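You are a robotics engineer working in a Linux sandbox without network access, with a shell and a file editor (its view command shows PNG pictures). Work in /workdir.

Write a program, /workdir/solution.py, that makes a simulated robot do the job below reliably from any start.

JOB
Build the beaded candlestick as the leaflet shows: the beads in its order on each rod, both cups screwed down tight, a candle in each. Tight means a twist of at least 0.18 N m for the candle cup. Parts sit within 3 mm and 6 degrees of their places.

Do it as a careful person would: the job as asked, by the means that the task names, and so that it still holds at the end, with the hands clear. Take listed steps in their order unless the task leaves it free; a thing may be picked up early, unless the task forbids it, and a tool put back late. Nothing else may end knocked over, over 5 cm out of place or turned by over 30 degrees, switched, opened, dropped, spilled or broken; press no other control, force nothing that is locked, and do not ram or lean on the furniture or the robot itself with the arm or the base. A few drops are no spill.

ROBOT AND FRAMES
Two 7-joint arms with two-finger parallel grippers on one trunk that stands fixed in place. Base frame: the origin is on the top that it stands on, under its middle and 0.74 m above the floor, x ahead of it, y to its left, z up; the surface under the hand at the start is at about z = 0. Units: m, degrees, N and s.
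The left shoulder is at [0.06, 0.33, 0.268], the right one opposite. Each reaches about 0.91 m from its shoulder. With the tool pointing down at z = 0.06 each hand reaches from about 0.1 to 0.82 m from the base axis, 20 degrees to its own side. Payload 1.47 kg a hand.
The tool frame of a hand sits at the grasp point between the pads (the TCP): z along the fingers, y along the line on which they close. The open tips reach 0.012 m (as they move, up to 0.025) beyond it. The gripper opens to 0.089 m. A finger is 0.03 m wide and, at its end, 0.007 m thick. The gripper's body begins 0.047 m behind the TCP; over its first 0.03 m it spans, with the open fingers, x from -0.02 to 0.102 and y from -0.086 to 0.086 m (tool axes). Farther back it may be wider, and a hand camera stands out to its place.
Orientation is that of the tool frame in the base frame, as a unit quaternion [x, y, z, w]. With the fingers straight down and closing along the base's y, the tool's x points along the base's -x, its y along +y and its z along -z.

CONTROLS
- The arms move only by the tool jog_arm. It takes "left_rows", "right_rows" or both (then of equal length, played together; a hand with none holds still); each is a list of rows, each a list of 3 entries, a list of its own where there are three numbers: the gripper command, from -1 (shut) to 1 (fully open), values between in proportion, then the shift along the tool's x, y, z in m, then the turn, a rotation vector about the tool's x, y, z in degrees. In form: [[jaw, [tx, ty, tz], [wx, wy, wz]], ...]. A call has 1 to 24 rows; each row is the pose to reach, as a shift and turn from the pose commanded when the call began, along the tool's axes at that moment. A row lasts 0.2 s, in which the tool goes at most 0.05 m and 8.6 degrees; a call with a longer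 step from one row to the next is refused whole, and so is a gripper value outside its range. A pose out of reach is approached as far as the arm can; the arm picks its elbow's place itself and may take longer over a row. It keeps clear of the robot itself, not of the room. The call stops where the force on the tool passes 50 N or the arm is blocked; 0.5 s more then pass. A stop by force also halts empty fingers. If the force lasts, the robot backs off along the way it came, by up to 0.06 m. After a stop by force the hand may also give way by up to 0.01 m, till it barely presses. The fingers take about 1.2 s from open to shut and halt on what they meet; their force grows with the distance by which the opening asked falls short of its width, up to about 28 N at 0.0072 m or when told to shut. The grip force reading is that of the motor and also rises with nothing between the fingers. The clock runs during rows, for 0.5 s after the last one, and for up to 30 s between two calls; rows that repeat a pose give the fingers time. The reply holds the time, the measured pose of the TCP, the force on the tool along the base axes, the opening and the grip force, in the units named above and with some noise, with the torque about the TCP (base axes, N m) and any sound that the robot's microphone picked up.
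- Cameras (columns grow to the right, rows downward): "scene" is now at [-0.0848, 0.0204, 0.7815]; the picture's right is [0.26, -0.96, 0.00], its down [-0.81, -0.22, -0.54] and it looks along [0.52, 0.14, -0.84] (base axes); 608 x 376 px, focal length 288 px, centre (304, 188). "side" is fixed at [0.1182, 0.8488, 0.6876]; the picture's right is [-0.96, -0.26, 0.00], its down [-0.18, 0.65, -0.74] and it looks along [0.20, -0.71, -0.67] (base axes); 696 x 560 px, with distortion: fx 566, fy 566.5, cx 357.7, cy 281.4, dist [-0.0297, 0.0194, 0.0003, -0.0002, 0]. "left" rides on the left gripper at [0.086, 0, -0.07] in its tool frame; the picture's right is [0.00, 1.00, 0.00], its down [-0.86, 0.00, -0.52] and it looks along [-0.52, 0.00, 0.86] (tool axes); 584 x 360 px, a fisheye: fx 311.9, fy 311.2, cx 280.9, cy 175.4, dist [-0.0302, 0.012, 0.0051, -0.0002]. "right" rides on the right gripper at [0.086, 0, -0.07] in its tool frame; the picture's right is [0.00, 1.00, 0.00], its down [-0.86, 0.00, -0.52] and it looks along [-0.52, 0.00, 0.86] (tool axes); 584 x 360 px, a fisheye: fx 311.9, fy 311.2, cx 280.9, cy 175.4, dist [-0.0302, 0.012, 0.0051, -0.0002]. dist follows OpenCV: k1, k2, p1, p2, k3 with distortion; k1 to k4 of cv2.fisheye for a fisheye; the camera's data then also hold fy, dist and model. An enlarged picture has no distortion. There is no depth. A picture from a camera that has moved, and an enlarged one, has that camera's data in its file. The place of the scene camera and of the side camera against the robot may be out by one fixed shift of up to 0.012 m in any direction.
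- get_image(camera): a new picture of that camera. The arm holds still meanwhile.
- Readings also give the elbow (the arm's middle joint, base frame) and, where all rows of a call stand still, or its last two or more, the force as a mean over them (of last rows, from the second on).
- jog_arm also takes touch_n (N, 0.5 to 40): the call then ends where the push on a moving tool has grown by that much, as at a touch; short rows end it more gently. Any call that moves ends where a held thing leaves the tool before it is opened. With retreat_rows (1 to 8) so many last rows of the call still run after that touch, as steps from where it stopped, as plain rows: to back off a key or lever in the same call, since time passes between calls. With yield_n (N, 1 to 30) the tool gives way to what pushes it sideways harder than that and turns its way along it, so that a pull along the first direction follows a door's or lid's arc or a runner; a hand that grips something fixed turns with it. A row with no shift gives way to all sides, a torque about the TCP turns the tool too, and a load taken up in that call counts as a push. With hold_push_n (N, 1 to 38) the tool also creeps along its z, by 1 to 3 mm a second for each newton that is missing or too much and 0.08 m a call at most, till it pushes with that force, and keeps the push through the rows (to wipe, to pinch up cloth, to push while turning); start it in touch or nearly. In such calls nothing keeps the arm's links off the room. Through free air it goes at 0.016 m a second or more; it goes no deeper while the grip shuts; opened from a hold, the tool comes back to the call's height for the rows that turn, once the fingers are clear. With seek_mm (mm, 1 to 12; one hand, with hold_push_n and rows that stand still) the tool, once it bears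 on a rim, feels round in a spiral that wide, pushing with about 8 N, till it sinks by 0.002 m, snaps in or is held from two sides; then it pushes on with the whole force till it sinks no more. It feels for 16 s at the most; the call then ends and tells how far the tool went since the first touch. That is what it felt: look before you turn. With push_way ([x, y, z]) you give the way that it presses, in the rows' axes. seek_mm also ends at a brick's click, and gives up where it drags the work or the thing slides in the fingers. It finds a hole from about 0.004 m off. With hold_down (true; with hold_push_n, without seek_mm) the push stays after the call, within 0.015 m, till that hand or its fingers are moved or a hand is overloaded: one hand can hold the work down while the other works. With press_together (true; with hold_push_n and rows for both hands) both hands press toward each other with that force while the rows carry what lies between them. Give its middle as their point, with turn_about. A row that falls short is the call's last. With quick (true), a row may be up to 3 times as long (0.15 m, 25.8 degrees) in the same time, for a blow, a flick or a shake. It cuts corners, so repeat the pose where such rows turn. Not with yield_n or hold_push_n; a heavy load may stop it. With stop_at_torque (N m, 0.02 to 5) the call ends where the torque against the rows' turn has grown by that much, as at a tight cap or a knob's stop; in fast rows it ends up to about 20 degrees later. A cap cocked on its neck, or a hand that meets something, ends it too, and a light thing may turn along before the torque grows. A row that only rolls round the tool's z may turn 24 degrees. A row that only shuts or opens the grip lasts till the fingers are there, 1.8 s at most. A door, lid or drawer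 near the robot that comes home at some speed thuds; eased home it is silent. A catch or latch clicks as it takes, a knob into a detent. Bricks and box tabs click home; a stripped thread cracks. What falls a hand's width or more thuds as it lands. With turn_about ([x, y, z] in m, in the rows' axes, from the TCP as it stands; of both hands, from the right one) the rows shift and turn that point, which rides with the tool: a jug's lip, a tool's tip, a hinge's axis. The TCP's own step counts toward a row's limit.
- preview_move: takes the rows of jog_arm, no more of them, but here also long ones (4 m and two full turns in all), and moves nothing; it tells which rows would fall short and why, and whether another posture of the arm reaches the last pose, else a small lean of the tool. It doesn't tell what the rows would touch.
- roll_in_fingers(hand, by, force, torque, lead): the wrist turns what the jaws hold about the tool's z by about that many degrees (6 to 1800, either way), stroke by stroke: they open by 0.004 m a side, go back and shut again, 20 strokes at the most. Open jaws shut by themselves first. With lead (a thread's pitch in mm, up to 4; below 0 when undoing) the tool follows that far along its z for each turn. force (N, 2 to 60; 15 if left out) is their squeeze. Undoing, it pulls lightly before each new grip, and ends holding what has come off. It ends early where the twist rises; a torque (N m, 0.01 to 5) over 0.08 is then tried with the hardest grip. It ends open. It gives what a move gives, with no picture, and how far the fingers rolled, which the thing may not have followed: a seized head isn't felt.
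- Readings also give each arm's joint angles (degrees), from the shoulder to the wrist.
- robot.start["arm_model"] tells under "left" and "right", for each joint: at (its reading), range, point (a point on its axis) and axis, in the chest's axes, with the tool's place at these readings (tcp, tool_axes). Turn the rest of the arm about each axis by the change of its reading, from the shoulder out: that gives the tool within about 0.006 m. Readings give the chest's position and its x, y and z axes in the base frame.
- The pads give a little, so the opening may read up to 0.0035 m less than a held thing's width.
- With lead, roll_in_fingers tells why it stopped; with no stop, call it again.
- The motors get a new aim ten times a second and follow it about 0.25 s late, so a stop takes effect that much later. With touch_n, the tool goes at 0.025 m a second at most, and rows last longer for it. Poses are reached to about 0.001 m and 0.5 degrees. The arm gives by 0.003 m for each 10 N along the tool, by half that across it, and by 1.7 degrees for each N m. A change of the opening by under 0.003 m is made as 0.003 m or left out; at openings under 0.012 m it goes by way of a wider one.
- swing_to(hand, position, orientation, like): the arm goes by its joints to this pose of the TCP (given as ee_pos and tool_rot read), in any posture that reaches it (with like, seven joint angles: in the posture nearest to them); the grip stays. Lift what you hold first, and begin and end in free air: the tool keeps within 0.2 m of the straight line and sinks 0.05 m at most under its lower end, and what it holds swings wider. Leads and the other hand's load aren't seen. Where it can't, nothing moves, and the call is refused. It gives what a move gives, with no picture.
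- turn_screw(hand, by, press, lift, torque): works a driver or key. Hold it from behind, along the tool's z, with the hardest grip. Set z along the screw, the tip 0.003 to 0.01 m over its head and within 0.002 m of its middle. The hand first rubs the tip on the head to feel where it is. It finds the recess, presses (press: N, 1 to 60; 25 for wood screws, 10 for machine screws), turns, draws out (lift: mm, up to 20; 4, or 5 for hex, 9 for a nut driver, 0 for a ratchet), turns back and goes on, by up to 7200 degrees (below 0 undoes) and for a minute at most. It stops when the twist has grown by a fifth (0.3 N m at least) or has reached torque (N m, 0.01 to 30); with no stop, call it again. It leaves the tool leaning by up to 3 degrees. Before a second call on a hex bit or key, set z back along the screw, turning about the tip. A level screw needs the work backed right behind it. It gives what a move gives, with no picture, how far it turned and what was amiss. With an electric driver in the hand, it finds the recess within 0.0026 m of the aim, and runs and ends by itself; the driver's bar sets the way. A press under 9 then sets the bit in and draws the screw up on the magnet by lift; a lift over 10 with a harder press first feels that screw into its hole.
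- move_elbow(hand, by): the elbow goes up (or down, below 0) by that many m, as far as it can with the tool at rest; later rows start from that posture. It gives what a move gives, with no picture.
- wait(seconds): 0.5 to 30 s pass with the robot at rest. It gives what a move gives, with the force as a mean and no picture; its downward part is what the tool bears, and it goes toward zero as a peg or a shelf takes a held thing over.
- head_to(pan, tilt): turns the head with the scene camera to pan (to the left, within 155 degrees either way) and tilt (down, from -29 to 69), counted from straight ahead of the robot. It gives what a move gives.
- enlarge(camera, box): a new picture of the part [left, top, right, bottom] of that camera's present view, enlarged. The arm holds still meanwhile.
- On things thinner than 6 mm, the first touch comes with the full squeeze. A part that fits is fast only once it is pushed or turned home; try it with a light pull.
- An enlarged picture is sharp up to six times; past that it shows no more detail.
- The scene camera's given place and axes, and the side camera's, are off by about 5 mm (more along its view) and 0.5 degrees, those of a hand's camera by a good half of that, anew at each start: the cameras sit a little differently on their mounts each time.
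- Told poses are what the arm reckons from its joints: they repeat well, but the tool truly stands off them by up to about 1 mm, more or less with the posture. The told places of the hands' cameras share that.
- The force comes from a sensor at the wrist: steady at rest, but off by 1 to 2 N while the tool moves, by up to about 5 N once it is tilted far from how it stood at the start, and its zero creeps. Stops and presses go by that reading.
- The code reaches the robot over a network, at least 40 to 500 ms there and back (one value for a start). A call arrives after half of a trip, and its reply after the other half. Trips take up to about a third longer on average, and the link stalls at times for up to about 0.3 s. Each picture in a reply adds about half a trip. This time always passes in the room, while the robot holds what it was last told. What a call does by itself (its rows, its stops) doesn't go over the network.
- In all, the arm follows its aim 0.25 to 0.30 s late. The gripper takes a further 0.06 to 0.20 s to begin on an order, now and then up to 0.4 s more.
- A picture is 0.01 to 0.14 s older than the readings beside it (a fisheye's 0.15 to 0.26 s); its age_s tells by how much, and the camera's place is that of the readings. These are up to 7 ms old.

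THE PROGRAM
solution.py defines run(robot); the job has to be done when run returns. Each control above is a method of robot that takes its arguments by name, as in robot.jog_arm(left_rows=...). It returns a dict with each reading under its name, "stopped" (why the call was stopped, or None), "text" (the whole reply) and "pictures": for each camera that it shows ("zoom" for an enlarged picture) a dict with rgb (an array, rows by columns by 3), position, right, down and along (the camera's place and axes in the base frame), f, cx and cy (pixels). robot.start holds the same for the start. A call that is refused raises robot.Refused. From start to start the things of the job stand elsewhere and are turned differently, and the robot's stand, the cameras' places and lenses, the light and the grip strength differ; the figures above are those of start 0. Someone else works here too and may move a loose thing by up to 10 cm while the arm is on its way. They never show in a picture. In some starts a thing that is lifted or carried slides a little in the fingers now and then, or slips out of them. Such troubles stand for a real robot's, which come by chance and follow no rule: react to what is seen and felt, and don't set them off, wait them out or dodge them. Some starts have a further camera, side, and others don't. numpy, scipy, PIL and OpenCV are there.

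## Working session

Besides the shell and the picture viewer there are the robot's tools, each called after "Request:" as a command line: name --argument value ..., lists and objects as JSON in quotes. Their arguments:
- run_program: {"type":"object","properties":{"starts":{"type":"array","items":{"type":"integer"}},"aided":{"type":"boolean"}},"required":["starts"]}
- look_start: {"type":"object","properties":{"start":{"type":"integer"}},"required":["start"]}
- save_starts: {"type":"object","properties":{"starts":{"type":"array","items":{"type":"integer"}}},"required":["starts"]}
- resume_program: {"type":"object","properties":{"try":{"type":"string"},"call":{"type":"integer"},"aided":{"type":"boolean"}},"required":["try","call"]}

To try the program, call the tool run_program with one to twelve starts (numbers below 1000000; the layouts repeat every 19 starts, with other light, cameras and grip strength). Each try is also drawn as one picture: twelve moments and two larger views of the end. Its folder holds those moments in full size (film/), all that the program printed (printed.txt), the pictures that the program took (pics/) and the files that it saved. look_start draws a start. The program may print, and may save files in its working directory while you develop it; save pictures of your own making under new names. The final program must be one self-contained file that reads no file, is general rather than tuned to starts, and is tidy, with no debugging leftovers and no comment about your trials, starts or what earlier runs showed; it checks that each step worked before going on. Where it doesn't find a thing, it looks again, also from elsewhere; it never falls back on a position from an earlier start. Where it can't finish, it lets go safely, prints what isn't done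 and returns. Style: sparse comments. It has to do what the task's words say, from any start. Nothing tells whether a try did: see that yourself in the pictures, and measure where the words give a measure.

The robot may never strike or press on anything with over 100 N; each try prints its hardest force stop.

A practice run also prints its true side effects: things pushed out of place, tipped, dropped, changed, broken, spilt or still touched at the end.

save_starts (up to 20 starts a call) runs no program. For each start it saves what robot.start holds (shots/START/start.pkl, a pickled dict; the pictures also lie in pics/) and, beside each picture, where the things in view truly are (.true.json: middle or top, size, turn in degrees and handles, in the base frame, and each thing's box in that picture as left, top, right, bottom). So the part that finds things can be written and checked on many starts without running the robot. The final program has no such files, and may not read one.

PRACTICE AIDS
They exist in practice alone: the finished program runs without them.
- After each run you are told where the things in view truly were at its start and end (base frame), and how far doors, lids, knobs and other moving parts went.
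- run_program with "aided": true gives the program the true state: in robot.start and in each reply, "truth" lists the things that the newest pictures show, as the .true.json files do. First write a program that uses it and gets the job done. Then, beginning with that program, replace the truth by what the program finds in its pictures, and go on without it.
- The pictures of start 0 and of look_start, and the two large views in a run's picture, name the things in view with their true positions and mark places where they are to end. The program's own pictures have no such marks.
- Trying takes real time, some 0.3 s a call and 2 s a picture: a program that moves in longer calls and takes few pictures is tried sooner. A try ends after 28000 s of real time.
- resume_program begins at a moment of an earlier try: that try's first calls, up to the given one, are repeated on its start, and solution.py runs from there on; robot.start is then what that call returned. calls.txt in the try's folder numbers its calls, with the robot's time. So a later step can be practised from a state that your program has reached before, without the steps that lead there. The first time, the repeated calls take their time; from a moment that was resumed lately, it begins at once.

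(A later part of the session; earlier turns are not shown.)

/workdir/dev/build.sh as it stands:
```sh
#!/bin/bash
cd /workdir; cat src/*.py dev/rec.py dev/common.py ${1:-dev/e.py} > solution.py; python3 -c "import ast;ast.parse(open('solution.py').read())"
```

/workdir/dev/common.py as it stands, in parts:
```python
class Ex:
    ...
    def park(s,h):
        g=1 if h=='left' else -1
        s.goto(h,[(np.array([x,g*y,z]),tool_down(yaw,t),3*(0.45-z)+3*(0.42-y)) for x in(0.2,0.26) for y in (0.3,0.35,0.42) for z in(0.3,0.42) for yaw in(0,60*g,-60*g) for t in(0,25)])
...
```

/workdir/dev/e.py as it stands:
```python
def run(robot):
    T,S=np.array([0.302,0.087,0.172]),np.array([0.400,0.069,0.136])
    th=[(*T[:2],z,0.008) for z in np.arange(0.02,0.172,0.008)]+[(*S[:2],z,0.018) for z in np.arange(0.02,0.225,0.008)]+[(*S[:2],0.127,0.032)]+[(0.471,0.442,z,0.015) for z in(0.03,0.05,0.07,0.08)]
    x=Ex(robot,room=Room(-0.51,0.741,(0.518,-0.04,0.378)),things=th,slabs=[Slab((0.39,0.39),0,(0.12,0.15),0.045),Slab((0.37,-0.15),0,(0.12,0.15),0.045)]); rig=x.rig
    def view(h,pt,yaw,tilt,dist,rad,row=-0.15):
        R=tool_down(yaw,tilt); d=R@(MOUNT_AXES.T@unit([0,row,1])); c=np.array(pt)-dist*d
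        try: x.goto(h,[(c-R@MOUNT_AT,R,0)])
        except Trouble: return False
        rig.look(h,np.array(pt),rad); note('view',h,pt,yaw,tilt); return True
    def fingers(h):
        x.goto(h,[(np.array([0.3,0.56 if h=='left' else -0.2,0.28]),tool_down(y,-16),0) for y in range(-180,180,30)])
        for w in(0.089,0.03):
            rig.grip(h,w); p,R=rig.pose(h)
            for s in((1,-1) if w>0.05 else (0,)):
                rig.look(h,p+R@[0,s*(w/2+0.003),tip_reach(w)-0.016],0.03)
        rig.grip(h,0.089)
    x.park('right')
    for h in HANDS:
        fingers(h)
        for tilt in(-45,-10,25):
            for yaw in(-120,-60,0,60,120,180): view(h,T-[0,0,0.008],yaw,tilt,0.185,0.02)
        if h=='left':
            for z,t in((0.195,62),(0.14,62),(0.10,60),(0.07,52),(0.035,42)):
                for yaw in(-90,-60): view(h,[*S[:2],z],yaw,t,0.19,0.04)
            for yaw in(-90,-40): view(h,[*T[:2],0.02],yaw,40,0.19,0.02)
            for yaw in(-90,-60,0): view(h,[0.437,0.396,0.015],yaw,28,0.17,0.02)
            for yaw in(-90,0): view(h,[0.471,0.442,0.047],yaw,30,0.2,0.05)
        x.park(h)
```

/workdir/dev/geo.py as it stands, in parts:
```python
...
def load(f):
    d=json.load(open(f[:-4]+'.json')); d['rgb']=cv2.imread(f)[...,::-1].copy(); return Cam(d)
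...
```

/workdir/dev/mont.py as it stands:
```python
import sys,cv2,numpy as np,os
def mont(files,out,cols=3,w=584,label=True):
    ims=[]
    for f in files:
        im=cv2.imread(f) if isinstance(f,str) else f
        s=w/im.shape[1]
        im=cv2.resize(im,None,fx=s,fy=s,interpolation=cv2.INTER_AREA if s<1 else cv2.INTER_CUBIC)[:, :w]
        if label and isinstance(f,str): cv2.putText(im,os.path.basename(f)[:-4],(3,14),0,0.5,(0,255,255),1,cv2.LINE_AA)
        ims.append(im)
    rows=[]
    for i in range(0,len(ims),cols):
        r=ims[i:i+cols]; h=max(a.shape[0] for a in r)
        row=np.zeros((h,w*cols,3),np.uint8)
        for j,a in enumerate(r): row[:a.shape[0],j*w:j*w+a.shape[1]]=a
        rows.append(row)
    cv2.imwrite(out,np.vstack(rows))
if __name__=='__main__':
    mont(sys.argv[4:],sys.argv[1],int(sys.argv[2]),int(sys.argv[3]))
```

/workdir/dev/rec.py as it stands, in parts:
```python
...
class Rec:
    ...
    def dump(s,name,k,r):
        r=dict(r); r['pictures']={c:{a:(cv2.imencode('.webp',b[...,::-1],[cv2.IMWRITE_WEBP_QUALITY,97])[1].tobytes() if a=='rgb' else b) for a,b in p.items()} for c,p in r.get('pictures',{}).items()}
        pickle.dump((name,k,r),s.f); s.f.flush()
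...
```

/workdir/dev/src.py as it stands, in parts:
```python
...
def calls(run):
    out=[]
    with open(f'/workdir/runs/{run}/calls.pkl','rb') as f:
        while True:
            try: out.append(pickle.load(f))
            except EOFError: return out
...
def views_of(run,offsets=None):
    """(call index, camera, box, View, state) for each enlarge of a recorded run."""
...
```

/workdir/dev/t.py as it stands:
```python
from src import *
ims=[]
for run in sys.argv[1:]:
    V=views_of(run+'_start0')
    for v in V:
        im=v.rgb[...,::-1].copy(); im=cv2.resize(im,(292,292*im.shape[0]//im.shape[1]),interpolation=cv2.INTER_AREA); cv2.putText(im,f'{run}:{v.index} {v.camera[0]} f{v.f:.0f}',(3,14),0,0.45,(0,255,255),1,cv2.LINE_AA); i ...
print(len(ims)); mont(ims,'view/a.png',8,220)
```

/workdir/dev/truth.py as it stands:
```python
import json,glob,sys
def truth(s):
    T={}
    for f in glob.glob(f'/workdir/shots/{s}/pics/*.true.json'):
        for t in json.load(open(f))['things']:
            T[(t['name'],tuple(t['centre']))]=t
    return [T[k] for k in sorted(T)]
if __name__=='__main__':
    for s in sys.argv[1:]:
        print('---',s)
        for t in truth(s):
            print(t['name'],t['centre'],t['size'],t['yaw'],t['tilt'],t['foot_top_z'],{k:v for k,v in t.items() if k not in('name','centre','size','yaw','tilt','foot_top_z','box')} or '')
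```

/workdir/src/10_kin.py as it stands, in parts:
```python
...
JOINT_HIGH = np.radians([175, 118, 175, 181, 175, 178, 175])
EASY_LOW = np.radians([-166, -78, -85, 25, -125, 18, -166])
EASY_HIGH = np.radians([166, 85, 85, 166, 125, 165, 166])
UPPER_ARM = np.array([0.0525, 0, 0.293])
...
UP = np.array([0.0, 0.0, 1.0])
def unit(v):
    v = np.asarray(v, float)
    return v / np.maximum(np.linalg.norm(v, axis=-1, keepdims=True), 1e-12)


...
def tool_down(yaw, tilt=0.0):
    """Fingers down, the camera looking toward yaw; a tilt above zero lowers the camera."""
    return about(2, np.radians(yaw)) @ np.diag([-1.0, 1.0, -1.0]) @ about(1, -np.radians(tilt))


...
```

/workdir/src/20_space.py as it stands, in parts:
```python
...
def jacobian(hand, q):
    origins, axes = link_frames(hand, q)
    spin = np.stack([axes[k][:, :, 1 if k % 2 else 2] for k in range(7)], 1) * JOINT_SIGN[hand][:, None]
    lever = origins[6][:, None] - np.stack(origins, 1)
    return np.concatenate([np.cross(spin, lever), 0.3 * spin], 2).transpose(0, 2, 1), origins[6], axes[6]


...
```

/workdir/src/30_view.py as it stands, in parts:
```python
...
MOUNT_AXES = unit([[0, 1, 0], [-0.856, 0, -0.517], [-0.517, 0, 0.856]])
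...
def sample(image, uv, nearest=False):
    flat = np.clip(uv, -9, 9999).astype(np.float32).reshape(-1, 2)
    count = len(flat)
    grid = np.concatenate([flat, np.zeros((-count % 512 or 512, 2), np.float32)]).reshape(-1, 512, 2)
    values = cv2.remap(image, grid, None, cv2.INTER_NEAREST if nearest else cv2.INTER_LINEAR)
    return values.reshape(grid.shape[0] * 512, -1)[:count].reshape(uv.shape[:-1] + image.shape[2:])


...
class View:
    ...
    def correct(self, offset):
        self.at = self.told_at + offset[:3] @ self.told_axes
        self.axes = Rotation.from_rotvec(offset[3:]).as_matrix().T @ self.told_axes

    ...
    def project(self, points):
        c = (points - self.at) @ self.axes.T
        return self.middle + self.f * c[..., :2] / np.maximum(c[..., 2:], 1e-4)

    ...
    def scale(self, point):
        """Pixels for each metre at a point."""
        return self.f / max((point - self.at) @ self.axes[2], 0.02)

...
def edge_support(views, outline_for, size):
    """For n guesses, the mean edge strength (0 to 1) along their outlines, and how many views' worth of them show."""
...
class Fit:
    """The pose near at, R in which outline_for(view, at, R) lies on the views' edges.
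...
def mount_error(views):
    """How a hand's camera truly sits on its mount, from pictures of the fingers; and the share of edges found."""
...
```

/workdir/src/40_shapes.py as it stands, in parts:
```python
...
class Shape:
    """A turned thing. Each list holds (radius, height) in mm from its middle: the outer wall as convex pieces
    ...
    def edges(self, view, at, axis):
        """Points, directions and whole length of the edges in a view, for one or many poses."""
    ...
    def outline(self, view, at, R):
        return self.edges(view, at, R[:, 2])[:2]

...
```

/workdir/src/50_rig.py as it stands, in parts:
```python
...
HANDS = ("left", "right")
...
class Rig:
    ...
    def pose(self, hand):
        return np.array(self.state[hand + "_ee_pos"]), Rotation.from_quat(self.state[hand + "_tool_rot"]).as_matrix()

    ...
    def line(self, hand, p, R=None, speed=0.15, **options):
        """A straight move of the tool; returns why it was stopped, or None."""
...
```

```bash
cd /workdir; python3 - <<'E'
import sys; sys.path.insert(0,'/workdir/dev')
from src import *
C=calls('016_start0')
for n,k,r in C:
    print(n,k.get('hand'),np.round(k.get('position',0),3),np.round(k.get('like',0),1)); print('   L',r['left_joint angles'],r['left_ee_pos'],' R',r['right_joint angles'],r['right_ee_pos']) if 'left_ee_pos' in r else None
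    if n=='swing_to': print('   ',[l for l in r['text'].split('\n') if not l.startswith(('left_','right_','chest','head pan','t:'))])
E
```

```text
start None 0 0
   L [99.2, -43.7, -87.1, 176.6, -157.2, 33.8, 109.8] [0.2619, 0.1086, 0.0488]  R [62.6, 8.6, -13.7, 94.0, 2.2, 77.4, 108.4] [0.395, 0.0715, 0.3063]
swing_to right [ 0.265 -0.238  0.32 ] [ 19.7 -12.9   7.2 117.7  -2.6 118.2 158.7]
   L [99.2, -43.7, -87.1, 176.6, -157.2, 33.8, 109.8] [0.2618, 0.1085, 0.0489]  R [20.6, -12.9, 6.3, 117.7, -2.6, 118.3, 158.8] [0.2643, -0.2383, 0.321]
    []
swing_to right [ 0.2  -0.42  0.42] [-37.6 -54.4   1.8 125.2   1.6 109.2 144. ]
   L [99.2, -43.7, -87.1, 176.6, -157.2, 33.8, 109.8] [0.2619, 0.1087, 0.0488]  R [-39.5, -54.6, 2.5, 125.3, 2.2, 109.3, 143.0] [0.1996, -0.4196, 0.42]
    []
swing_to left [0.555 0.352 0.261] [  68.7  -53.6  -69.3  149.4 -128.4   41.2  105.1]
   L [68.4, -52.8, -69.2, 149.3, -128.5, 40.6, 105.6] [0.5541, 0.3516, 0.2606]  R [-39.4, -54.5, 2.5, 125.2, 2.1, 109.3, 143.0] [0.1997, -0.42, 0.4201]
    []
swing_to left [0.428 0.725 0.534] [ 38.1 -63.5 -51.4 122.2 -99.7  48.6 100.3]
   L [14.6, -40.5, -50.4, 122.3, -82.7, 21.6, 101.3] [0.4275, 0.7243, 0.5337]  R [-39.4, -54.5, 2.6, 125.2, 2.1, 109.3, 143.0] [0.1998, -0.4199, 0.4201]
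    []
```

```bash
cd /workdir; python3 - <<'E'
import sys; sys.path.insert(0,'/workdir/dev')
from src import *
rows=[]
for run in ['016_start0']+[f'015_start{i}' for i in range(10)]+['009_start0','010_start0']:
    prev=None
    for n,k,r in calls(run):
        if n=='swing_to' and 'refused' not in r and not r['stopped']:
            h=k['hand']; like=np.array(k['like']); got=np.array(r[h+'_joint angles'])
            J=jacobian(h,np.radians(like))[0][0]; nul=np.linalg.svd(J)[2][-1]; nul*=np.sign(nul[6])
            rows.append((h,like,got,nul,np.array(prev[h+'_joint angles'])))
        if 'left_ee_pos' in r: prev=r
print(len(rows))
rows.sort(key=lambda a:-np.abs(a[1]-a[2]).max())
for h,l,g,n,p in rows[:25]: print(h[0],l.round(0),(g-l).round(1),'n7 %.2f'%n[6],'dot %.1f'%((g-l)@n), 'from %.0f'%((p-l)@n))
for h in HANDS: print(np.sort(np.array([g[6] for hh,l,g,n,p in rows if hh==h])).round(1)[::2])
E
```

```text
244
l [ -29.    1.   11.  120.    3.   83. -157.] [ 27.2  -0.1 -27.2   0.1   0.1   0.   -0.1] n7 0.08 dot -38.3 from -38
l [  38.  -64.  -51.  122. -100.   49.  100.] [-23.5  23.    1.    0.1  17.  -27.    1. ] n7 0.11 dot 45.1 from -11
r [  14.  -58.   37.  130.  -88.   50. -140.] [12.5  6.9 -2.9 -0.  -6.4 11.1 -0.3] n7 0.03 dot 19.3 from 18
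l [  10.    1.  -25.  107.    6.   80. -150.] [ 7.6  0.  -7.9  0.1  0.4 -0.1 -0.2] n7 0.09 dot -10.9 from -10
l [ -39.    2.   15.  120.    2.   86. -159.] [ 6.7 -0.2 -6.9  0.2  0.2 -0.2 -0. ] n7 0.09 dot -9.5 from -32
r [ -44.  -53.   16.  122.   14.  109. -150.] [ 6.1  1.1 -2.3  0.3 -2.1 -1.2  3.9] n7 0.47 dot 8.0 from 20
r [ -35.  -71.   33.  135.    0.  117. -137.] [ 5.7  3.2 -1.5  0.1 -1.5  0.   5.4] n7 0.62 dot 8.7 from 68
r [  29.    1.    8.  139.  -50.   76. -131.] [ 5.5 -0.1 -5.6  0.1  0.2 -0.1  0.2] n7 0.05 dot -7.8 from -35
l [ -76.   12.   18.  118.  -12.  100. -129.] [ 5.4 -0.5 -5.6  0.3  0.8 -0.4 -0.8] n7 0.18 dot -7.8 from -28
r [ -54.  -44.   24.  133.   29.   98. -126.] [ 5.3  1.2 -3.1  0.5 -2.  -1.8  2.6] n7 0.33 dot 7.3 from 36
r [ -38.  -66.   13.  136.   -0.   87. -150.] [ 5.   1.2 -1.6 -0.1 -3.1  0.1  3.7] n7 0.50 dot 7.2 from 11
r [ -38.  -66.   13.  136.   -0.   87. -150.] [ 4.9  0.7 -1.6  0.2 -3.  -0.   3.6] n7 0.50 dot 7.0 from 11
r [ -38.  -66.   13.  136.   -0.   87. -150.] [ 4.8  1.  -1.4  0.1 -2.9  0.2  3.9] n7 0.50 dot 7.0 from 9
r [  27.   -1.   10.  138.  -50.   79. -132.] [ 4.7  0.2 -4.7 -0.2  0.1  0.   0.1] n7 0.04 dot -6.6 from -33
r [ -43.  -41.   17.  133.   25.   94. -120.] [ 4.5  0.7 -3.   0.4 -1.5 -1.3  2.1] n7 0.30 dot 6.1 from 61
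r [ -29.  -54.   -2.  125.   -1.  109. -150.] [ 4.4 -0.3 -1.6  0.1 -1.5 -0.   2.9] n7 0.48 dot 5.7 from 2
r [ -23.  -44.   11.  124.   18.   94. -146.] [ 4.3  0.5 -2.2  0.2 -1.9 -0.9  2.4] n7 0.35 dot 5.8 from 63
r [ -29.  -54.   -2.  125.   -1.  109. -150.] [ 4.3 -0.5 -1.6  0.2 -1.4 -0.1  3.1] n7 0.48 dot 5.7 from 2
r [ -22.  -45.   11.  124.   17.   95. -146.] [ 4.2  0.6 -2.1  0.2 -1.8 -0.7  2.1] n7 0.36 dot 5.5 from 62
r [ -23.  -44.   11.  124.   18.   94. -146.] [ 4.1  0.3 -2.1  0.3 -1.8 -0.9  2.5] n7 0.35 dot 5.6 from 63
r [ -32.  -58.   57.  152.  -34.  104. -148.] [ 3.   4.  -2.1 -0.6 -1.7  2.5  3.2] n7 0.44 dot 7.0 from 9
r [ -30.  -39.    9.  134.   20.   91. -114.] [ 3.9  0.2 -2.6  0.2 -1.6 -0.8  1.9] n7 0.29 dot 5.3 from 55
l [ 28. -23.  11. 135.   5.  67. 156.] [-3.7 -0.5  3.2  0.1  1.5 -0.  -1.3] n7 0.16 dot -5.3 from -18
r [-42. -45.  33. 133.  11.  91. -69.] [ 3.6  1.4 -2.   0.3 -1.8 -0.5  2.6] n7 0.39 dot 5.4 from 128
r [ -33.  -47.    9.  139.   23.   91. -102.] [ 3.6  0.4 -2.5  0.2 -1.4 -0.9  1.8] n7 0.34 dot 5.0 from 53
[-169.2 -158.8 -157.5 -150.6 -150.5 -150.  -149.3 -144.7 -144.2 -137.9 -137.7 -135.7 -133.3 -132.4 -132.  -128.2 -126.5 -124.8 -124.8 -124.7 -124.4 -120.1 -119.9 -114.2 -108.1 -107.9 -101.5 -101.3
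  -96.4  -96.2  -96.2  -77.6  -77.4  -71.3  -71.2   65.7   66.3   76.7   83.9   95.8   96.2  105.6  107.1  107.6  115.   124.4  125.8  137.2  143.5  146.8  149.1  150.3  154.7  158.3  161.5]
[-161.8 -155.6 -149.7 -147.7 -146.9 -146.3 -146.1 -144.3 -143.8 -142.8 -139.4 -136.2 -134.9 -132.1 -131.6 -131.4 -130.1 -124.5 -124.1 -120.8 -120.4 -120.1 -119.7 -118.2 -115.3 -112.1 -110.9 -108.9
 -105.9 -103.7 -102.8 -101.5  -96.9  -96.7  -96.3  -95.9  -94.2  -89.8  -89.3  -86.3  -76.6  -76.5  -71.8  -71.7  -66.5  -66.4  -66.1  -65.9  -60.3  -60.   -59.8  -11.5   44.5   83.6   84.1  101.5
  101.6  101.8  108.   108.2  114.5  114.5  132.4  143.   148.3  150.5  156.9]
```

```bash
cd /workdir; sed -i 's/25, -125, 18, -166/25, -76, 18, -166/; s/166, 125, 165, 166/166, 76, 165, 166/' src/10_kin.py
python3 - <<'E'
s=open('/workdir/dev/e.py').read()
s=s.replace("    x.park('right')\n    for h in HANDS:","    x.park('right')\n    p,R=rig.pose('left'); rig.line('left',p+[0,0.06,0.1]); rig.line('left',p+[0.05,0.12,0.2],tool_down(-90,-20) if 0 else None)\n    for h in HANDS:")
open('/workdir/dev/e.py','w').write(s)
E
bash dev/build.sh
```

```text
(no output)
```

Request:
resume_program --try "014_start0" --call 201

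```text
start 0: the program ran to its end; ended at 638 s after 103 calls; force stops 0; side effects: none; picture: runs/017_start0/film.png
truly, at the start (base frame, m): candlestick base middle [0.345, 0.081, 0.086], turned -11.0 degrees; spacer bead middle [0.335, 0.394, 0.015], turned -90.0 degrees; round bead middle [0.31, -0.084, 0.021], turned 176.0 degrees; disc bead middle [0.282, 0.374, 0.006], turned -123.0 degrees; barrel bead middle [0.308, -0.03, 0.023], turned -108.0 degrees; disc bead middle [0.47, 0.341, 0.015], turned 117.0 degrees; round bead middle [0.438, -0.062, 0.021], turned 83.0 degrees; small bead middle [0.455, 0.28, 0.019], turned -90.0 degrees; spacer bead middle [0.418, -0.193, 0.015], turned -84.0 degrees; drip dish middle [0.324, 0.508, 0.014], turned -54.0 degrees; beeswax candle middle [0.471, 0.442, 0.047], turned -79.0 degrees; spacer bead middle [0.324, 0.32, 0.015], turned 2.0 degrees; barrel bead middle [0.367, -0.11, 0.023], turned 93.0 degrees; disc bead middle [0.437, 0.396, 0.015], turned 20.0 degrees; small bead middle [0.352, 0.218, 0.01], turned 21.0 degrees; round bead middle [0.428, 0.182, 0.012], turned 80.0 degrees
truly, at the end (base frame, m): candlestick base middle [0.347, 0.08, 0.086], turned -11.0 degrees; spacer bead middle [0.396, 0.07, 0.023], turned -98.0 degrees; round bead middle [0.31, -0.084, 0.021], turned 176.0 degrees; disc bead middle [0.287, 0.374, 0.006], turned -126.0 degrees; barrel bead middle [0.308, -0.03, 0.023], turned -108.0 degrees; disc bead middle [0.47, 0.341, 0.015], turned 117.0 degrees; round bead middle [0.438, -0.062, 0.021], turned 83.0 degrees; small bead middle [0.455, 0.28, 0.019], turned -90.0 degrees; spacer bead middle [0.396, 0.071, 0.106], turned -82.0 degrees;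 drip dish middle [0.324, 0.508, 0.014], turned -54.0 degrees; beeswax candle middle [0.471, 0.442, 0.047], turned -79.0 degrees; spacer bead middle [0.324, 0.32, 0.015], turned 2.0 degrees; barrel bead middle [0.396, 0.071, 0.043], turned 100.0 degrees; disc bead middle [0.437, 0.396, 0.015], turned 20.0 degrees; small bead middle [0.396, 0.071, 0.066], turned 19.0 degrees; round bead middle [0.396, 0.071, 0.088], turned 80.0 degrees
```

```bash
cd /workdir; cut -c1-100 runs/017_start0/log.txt; python3 dev/t.py 017
```

```text
[16 10s] view left [0.302 0.087 0.164] -120 -45
[16 10s] FAILED goto left 0
[16 10s] FAILED goto left 0
[20 13s] view left [0.302 0.087 0.164] 60 -45
[20 13s] FAILED goto left 0
[23 16s] view left [0.302 0.087 0.164] 180 -45
[25 17s] view left [0.302 0.087 0.164] -120 -10
[27 18s] view left [0.302 0.087 0.164] -60 -10
[30 22s] view left [0.302 0.087 0.164] 0 -10
[32 23s] view left [0.302 0.087 0.164] 60 -10
[34 24s] view left [0.302 0.087 0.164] 120 -10
[36 25s] view left [0.302 0.087 0.164] 180 -10
[38 26s] view left [0.302 0.087 0.164] -120 25
[40 28s] view left [0.302 0.087 0.164] -60 25
[42 30s] view left [0.302 0.087 0.164] 0 25
[44 31s] view left [0.302 0.087 0.164] 60 25
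[46 33s] view left [0.302 0.087 0.164] 120 25
[48 34s] view left [0.302 0.087 0.164] 180 25
[51 36s] view left [np.float64(0.4), np.float64(0.069), 0.195] -90 62
[51 36s] FAILED goto left 0
[53 37s] view left [np.float64(0.4), np.float64(0.069), 0.14] -90 62
[53 37s] FAILED goto left 0
[55 38s] view left [np.float64(0.4), np.float64(0.069), 0.1] -90 60
[55 38s] FAILED goto left 0
[57 39s] view left [np.float64(0.4), np.float64(0.069), 0.07] -90 52
[57 39s] FAILED goto left 0
[59 41s] view left [np.float64(0.4), np.float64(0.069), 0.035] -90 42
[59 41s] FAILED goto left 0
[59 41s] FAILED goto left 0
[59 41s] FAILED goto left 0
[59 41s] FAILED goto left 0
[59 41s] FAILED goto left 0
[59 41s] FAILED goto left 0
[61 43s] view left [0.471, 0.442, 0.047] -90 30
[63 44s] view left [0.471, 0.442, 0.047] 0 30
[72 51s] FAILED goto right 0
[72 51s] FAILED goto right 0
[72 51s] FAILED goto right 0
[72 51s] FAILED goto right 0
[74 52s] view right [0.302 0.087 0.164] 120 -45
[76 53s] view right [0.302 0.087 0.164] 180 -45
[78 55s] view right [0.302 0.087 0.164] -120 -10
[80 56s] view right [0.302 0.087 0.164] -60 -10
[82 58s] view right [0.302 0.087 0.164] 0 -10
[85 60s] view right [0.302 0.087 0.164] 60 -10
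[87 63s] view right [0.302 0.087 0.164] 120 -10
[89 64s] view right [0.302 0.087 0.164] 180 -10
[91 65s] view right [0.302 0.087 0.164] -120 25
[93 67s] view right [0.302 0.087 0.164] -60 25
[95 68s] view right [0.302 0.087 0.164] 0 25
[97 70s] view right [0.302 0.087 0.164] 60 25
[99 72s] view right [0.302 0.087 0.164] 120 25
[101 73s] view right [0.302 0.087 0.164] 180 25
42
```

View /workdir/view/a.png

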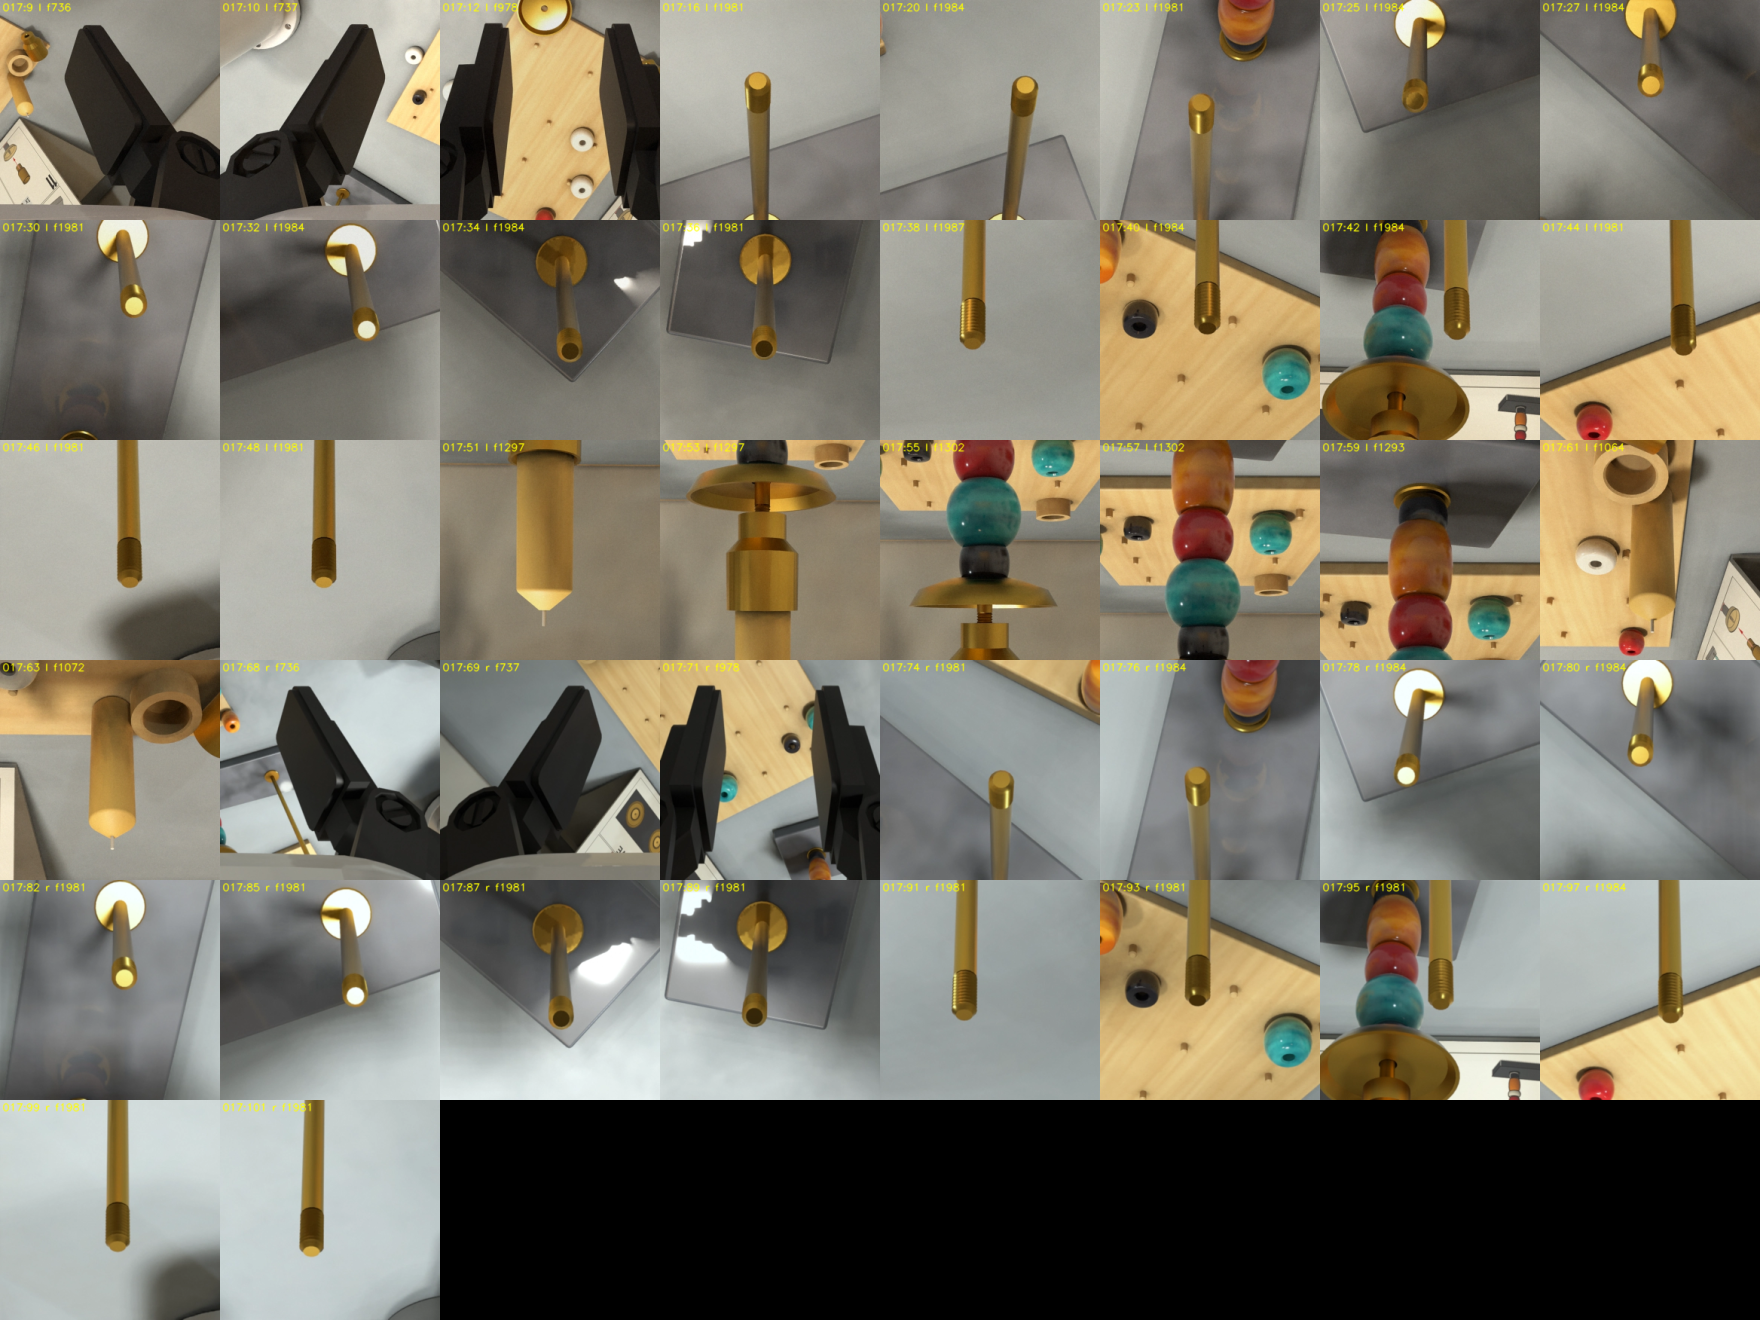

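```bash
cd /workdir; cat > dev/t2.py <<'E'
from src import *
V=views_of('017_start0'); I={v.index:v for v in V}
offs={}
for h,ids in(('left',(9,10,12)),('right',(68,69,71))):
    offs[h],sh=mount_error([I[i] for i in ids]); print(h,offs[h]*1000,sh)
old=pickle.load(open('dev/offs.pkl','rb')); print(old[0,'left']*1000,old[0,'right']*1000)
for v in V: v.correct(offs[v.camera])
pickle.dump(offs,open('dev/offs17.pkl','wb'))
def rect(v,c,half,res=0.0001,hz=None):
    c=np.array(c); d=unit((c-v.at)*[1,1,0]); s=np.cross(d,UP); hz=hz or half
    a=np.arange(-half,half,res); b=np.arange(hz,-hz,-res); A,B=np.meshgrid(a,b)
    im=sample(v.rgb,v.project(c+A[...,None]*s+B[...,None]*UP))[...,::-1].copy()
    for k in np.arange(-60,61,5):
        x=int((k/1000+half)/res); cv2.line(im,(x,0),(x,8),(0,0,255)); cv2.putText(im,str(k),(x-8,20),0,0.35,(0,0,255))
    for z in range(0,240,2):
        y=int((c[2]+hz-z/1000)/res); cv2.line(im,(0,y),(8 if z%10 else 20,y),(0,0,255))
        if z%10==0: cv2.putText(im,str(z),(22,y+4),0,0.4,(0,0,255))
    print(v.index,v.at)
    return im
S=[0.396,0.0705]
mont([rect(I[51],S+[0.195],0.03,hz=0.04),rect(I[53],S+[0.145],0.03,hz=0.04),rect(I[55],S+[0.10],0.03,hz=0.04)],'view/a.png',3,600)
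E
python3 dev/t2.py
```

```text
left [-2.5518  1.8603  5.3164 -5.1691  2.6629 -3.5279] 0.9472598121279762
right [ 1.0228  1.1305  1.5467 -2.4668 -4.3201 -0.5066] 0.8594610682585909
[-2.3883  1.8647  5.0827 -4.857   1.3623 -2.7844] [ 0.9673  1.4045  1.3465  0.4731 -3.7492 -1.0669]
51 [0.3968 0.253  0.2146]
53 [0.3973 0.2531 0.1597]
55 [0.3977 0.2524 0.1262]
```

View /workdir/view/a.png

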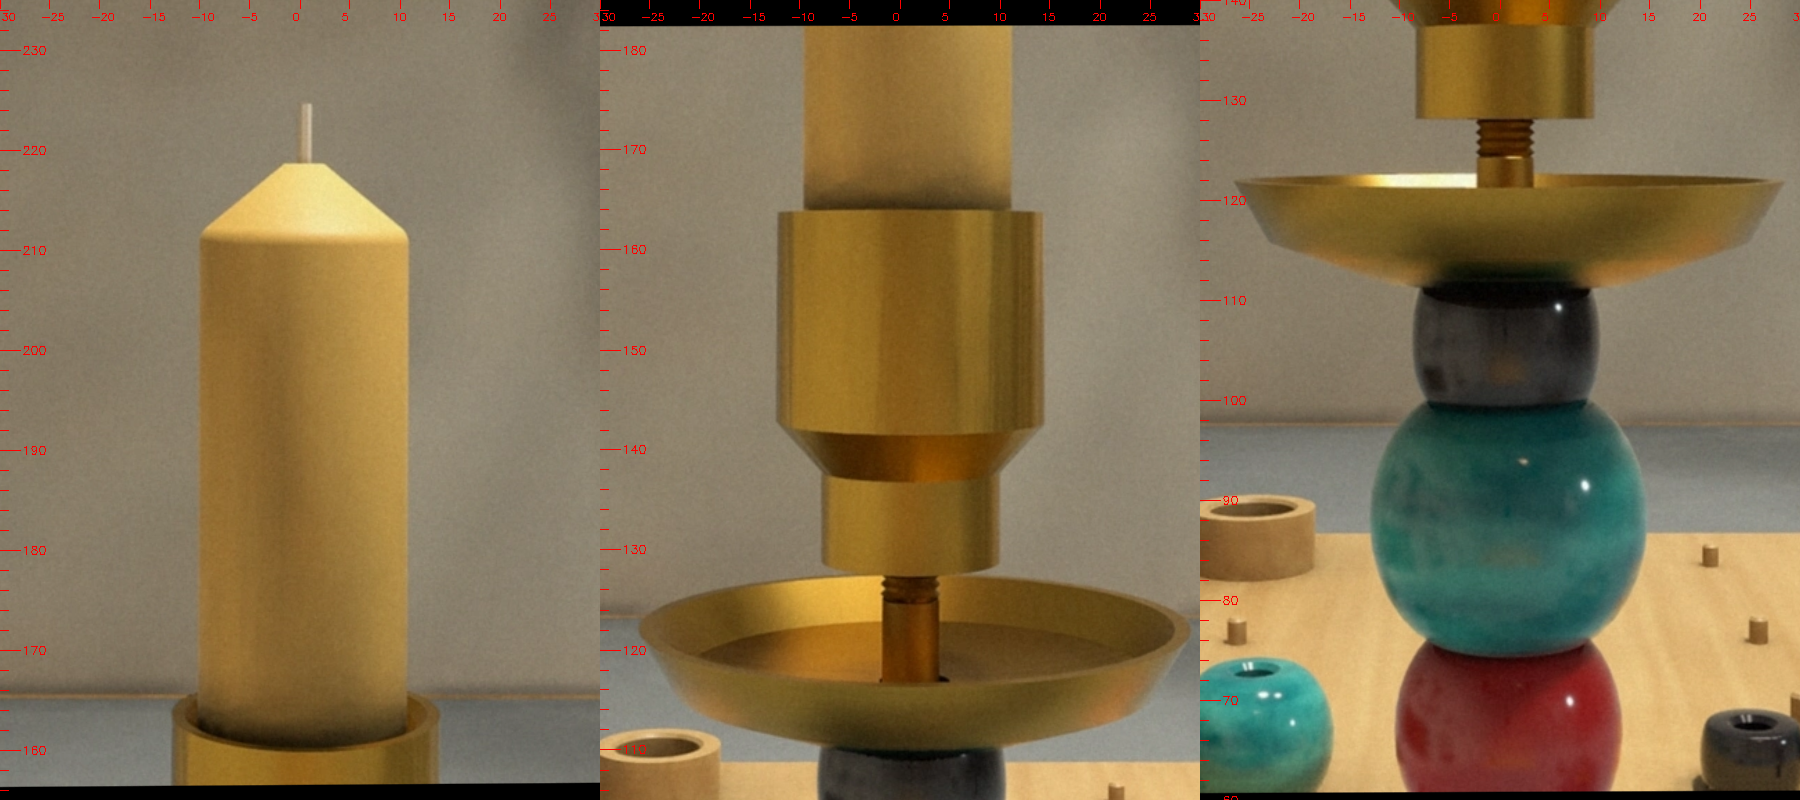

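```bash
cd /workdir; sed -i '$d' dev/t2.py; cat >> dev/t2.py <<'E'
T=[0.298,0.0895]
mont([rect(I[57],S+[0.065],0.03,hz=0.04),rect(I[59],S+[0.035],0.03,hz=0.04),rect(I[46],T+[0.165],0.012,0.00004,hz=0.016)],'view/a.png',3,600)
E
python3 dev/t2.py
```

```text
left [-2.5518  1.8603  5.3164 -5.1691  2.6629 -3.5279] 0.9472598121279762
right [ 1.0228  1.1305  1.5467 -2.4668 -4.3201 -0.5066] 0.8594610682585909
[-2.3883  1.8647  5.0827 -4.857   1.3623 -2.7844] [ 0.9673  1.4045  1.3465  0.4731 -3.7492 -1.0669]
57 [0.3968 0.2472 0.1222]
59 [0.3975 0.2353 0.1169]
46 [ 0.369  -0.0243  0.287 ]
```

View /workdir/view/a.png

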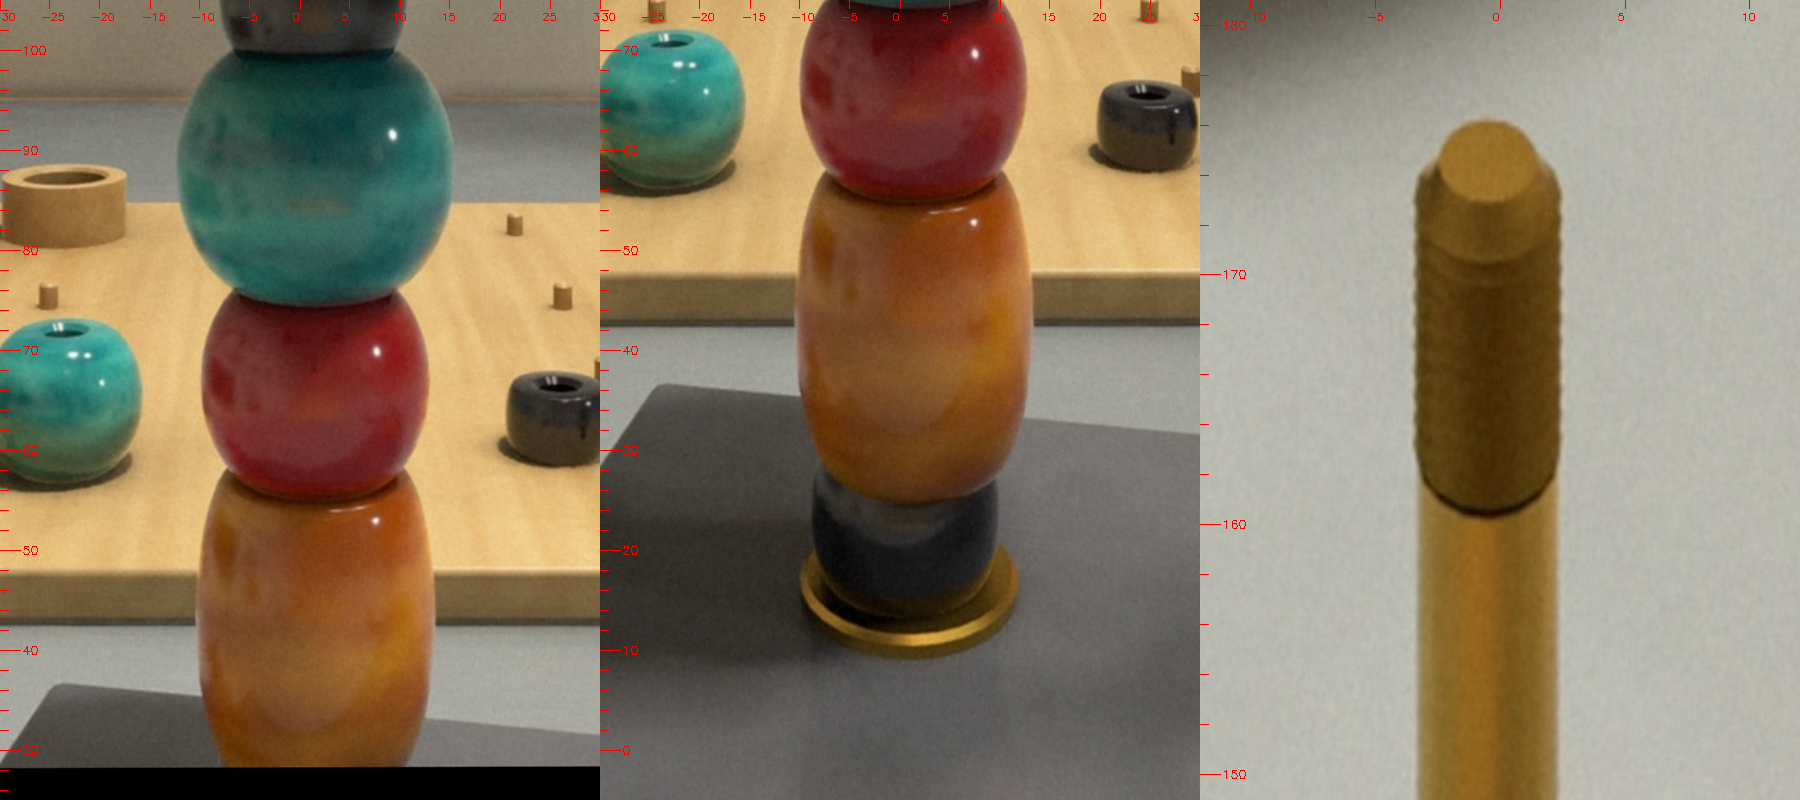

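```bash
cd /workdir; cat > dev/t3.py <<'E'
from src import *
from scipy.optimize import least_squares
offs=pickle.load(open('dev/offs17.pkl','rb'))
V=views_of('017_start0',offs); V=[v for v in V if v.f>1900]
TIP=Shape([[(2.87,-12),(2.87,-1.4),(1.95,0)]],[(0,0),(0,-12)],[(1.95,0)])
ims=[];obs=[]
for v in V:
    at=np.array([0.2975,0.0897,0.172])
    g=np.mgrid[-0.006:0.006:0.0004,-0.006:0.006:0.0004].reshape(2,-1).T@v.axes[:2]
    sup,_=edge_support([v],lambda w:TIP.edges(w,at+g,UP)[:2],0.0003)
    f=Fit([v],TIP.outline,at+g[sup.argmax()],np.eye(3),[0.001]*3+[1e-5]*3,(0.0008,0.0005,0.0003,0.0002))
    obs.append(v.project(f.at)); im=v.rgb[...,::-1].copy()
    for p in v.project(TIP.outline(v,f.at,f.R)[0]): cv2.circle(im,tuple(int(a*8) for a in p),6,(0,0,255),-1,cv2.LINE_AA,3)
    c=obs[-1].astype(int); im=cv2.getRectSubPix(im,(260,260),tuple(obs[-1]-[0,30])); cv2.putText(im,'%.2f'%f.share,(3,14),0,0.5,(255,0,0)); ims.append(im)
mont(ims,'view/a.png',8,230)
obs=np.array(obs)
for mode in('fixed','shift','all'):
  for h in HANDS:
    ids=[i for i,v in enumerate(V) if v.camera==h]
    def res(x):
        o=offs[h].copy()
        if mode!='fixed': o[:3]+=x[3:6]@MOUNT_AXES.T
        if mode=='all': o[3:]+=x[6:9]
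        r=[]
        for i in ids: V[i].correct(o); r.append((V[i].project(x[:3])-obs[i])/V[i].scale(x[:3])*1000)
        return np.r_[np.ravel(r),x[3:6]*20,x[6:]*100]
    s=least_squares(res,np.r_[0.298,0.09,0.172,np.zeros(6)],x_scale=1e-3)
    cov=np.linalg.inv(s.jac.T@s.jac)*s.fun.std()**2
    print(mode,h,(s.x*1000).round(2),'rms %.2f'%s.fun[:-6].std(),(np.sqrt(np.diag(cov))*1000).round(2)[:6])
    if mode=='shift': print(s.fun[:-6].reshape(-1,2).T.round(2))
E
python3 dev/t3.py
```

```text
fixed left [296.82  91.54 172.8    0.     0.     0.     0.     0.     0.  ] rms 0.40 [ 0.1   0.1   0.18 18.16 18.16 18.16]
fixed right [297.37  90.99 173.56   0.     0.     0.     0.     0.     0.  ] rms 0.50 [ 0.13  0.13  0.23 23.34 23.34 23.34]
shift left [297.53  91.01 171.68 -10.16   0.32  24.91   0.     0.     0.  ] rms 0.34 [ 0.38  0.29  0.72  5.06  0.22 12.74]
[[-0.48  0.35  0.57  0.2  -0.02  0.4  -0.47  0.1   0.05  0.01  0.3  -0.33  0.19 -0.47 -0.4 ]
 [ 0.12  0.13 -0.01  0.63 -0.76 -0.12  0.06 -0.07 -0.27  0.23  0.58 -0.18 -0.05  0.04 -0.35]]
shift right [298.55  90.3  170.95 -15.02  -0.35  38.24   0.     0.     0.  ] rms 0.36 [ 0.4   0.26  0.69  5.72  0.12 13.89]
[[-0.42 -0.2  -0.15 -0.42 -0.12 -0.25 -0.39  0.03  0.01  0.32  0.4   0.61 -0.06  0.63]
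 [-0.63  0.02  0.33 -0.    0.07  0.52  0.02  0.32  0.42 -0.12 -0.43 -0.37  0.45 -0.62]]
all left [297.53  91.01 171.68 -10.15   0.39  24.85   0.09  -0.54   0.22] rms 0.34 [ 0.38  0.29  0.72  5.08  0.51 12.73]
all right [298.54  90.3  170.95 -14.94  -0.4   38.07  -0.04   0.51  -0.87] rms 0.36 [ 0.4   0.26  0.69  5.73  0.5  13.89]
```

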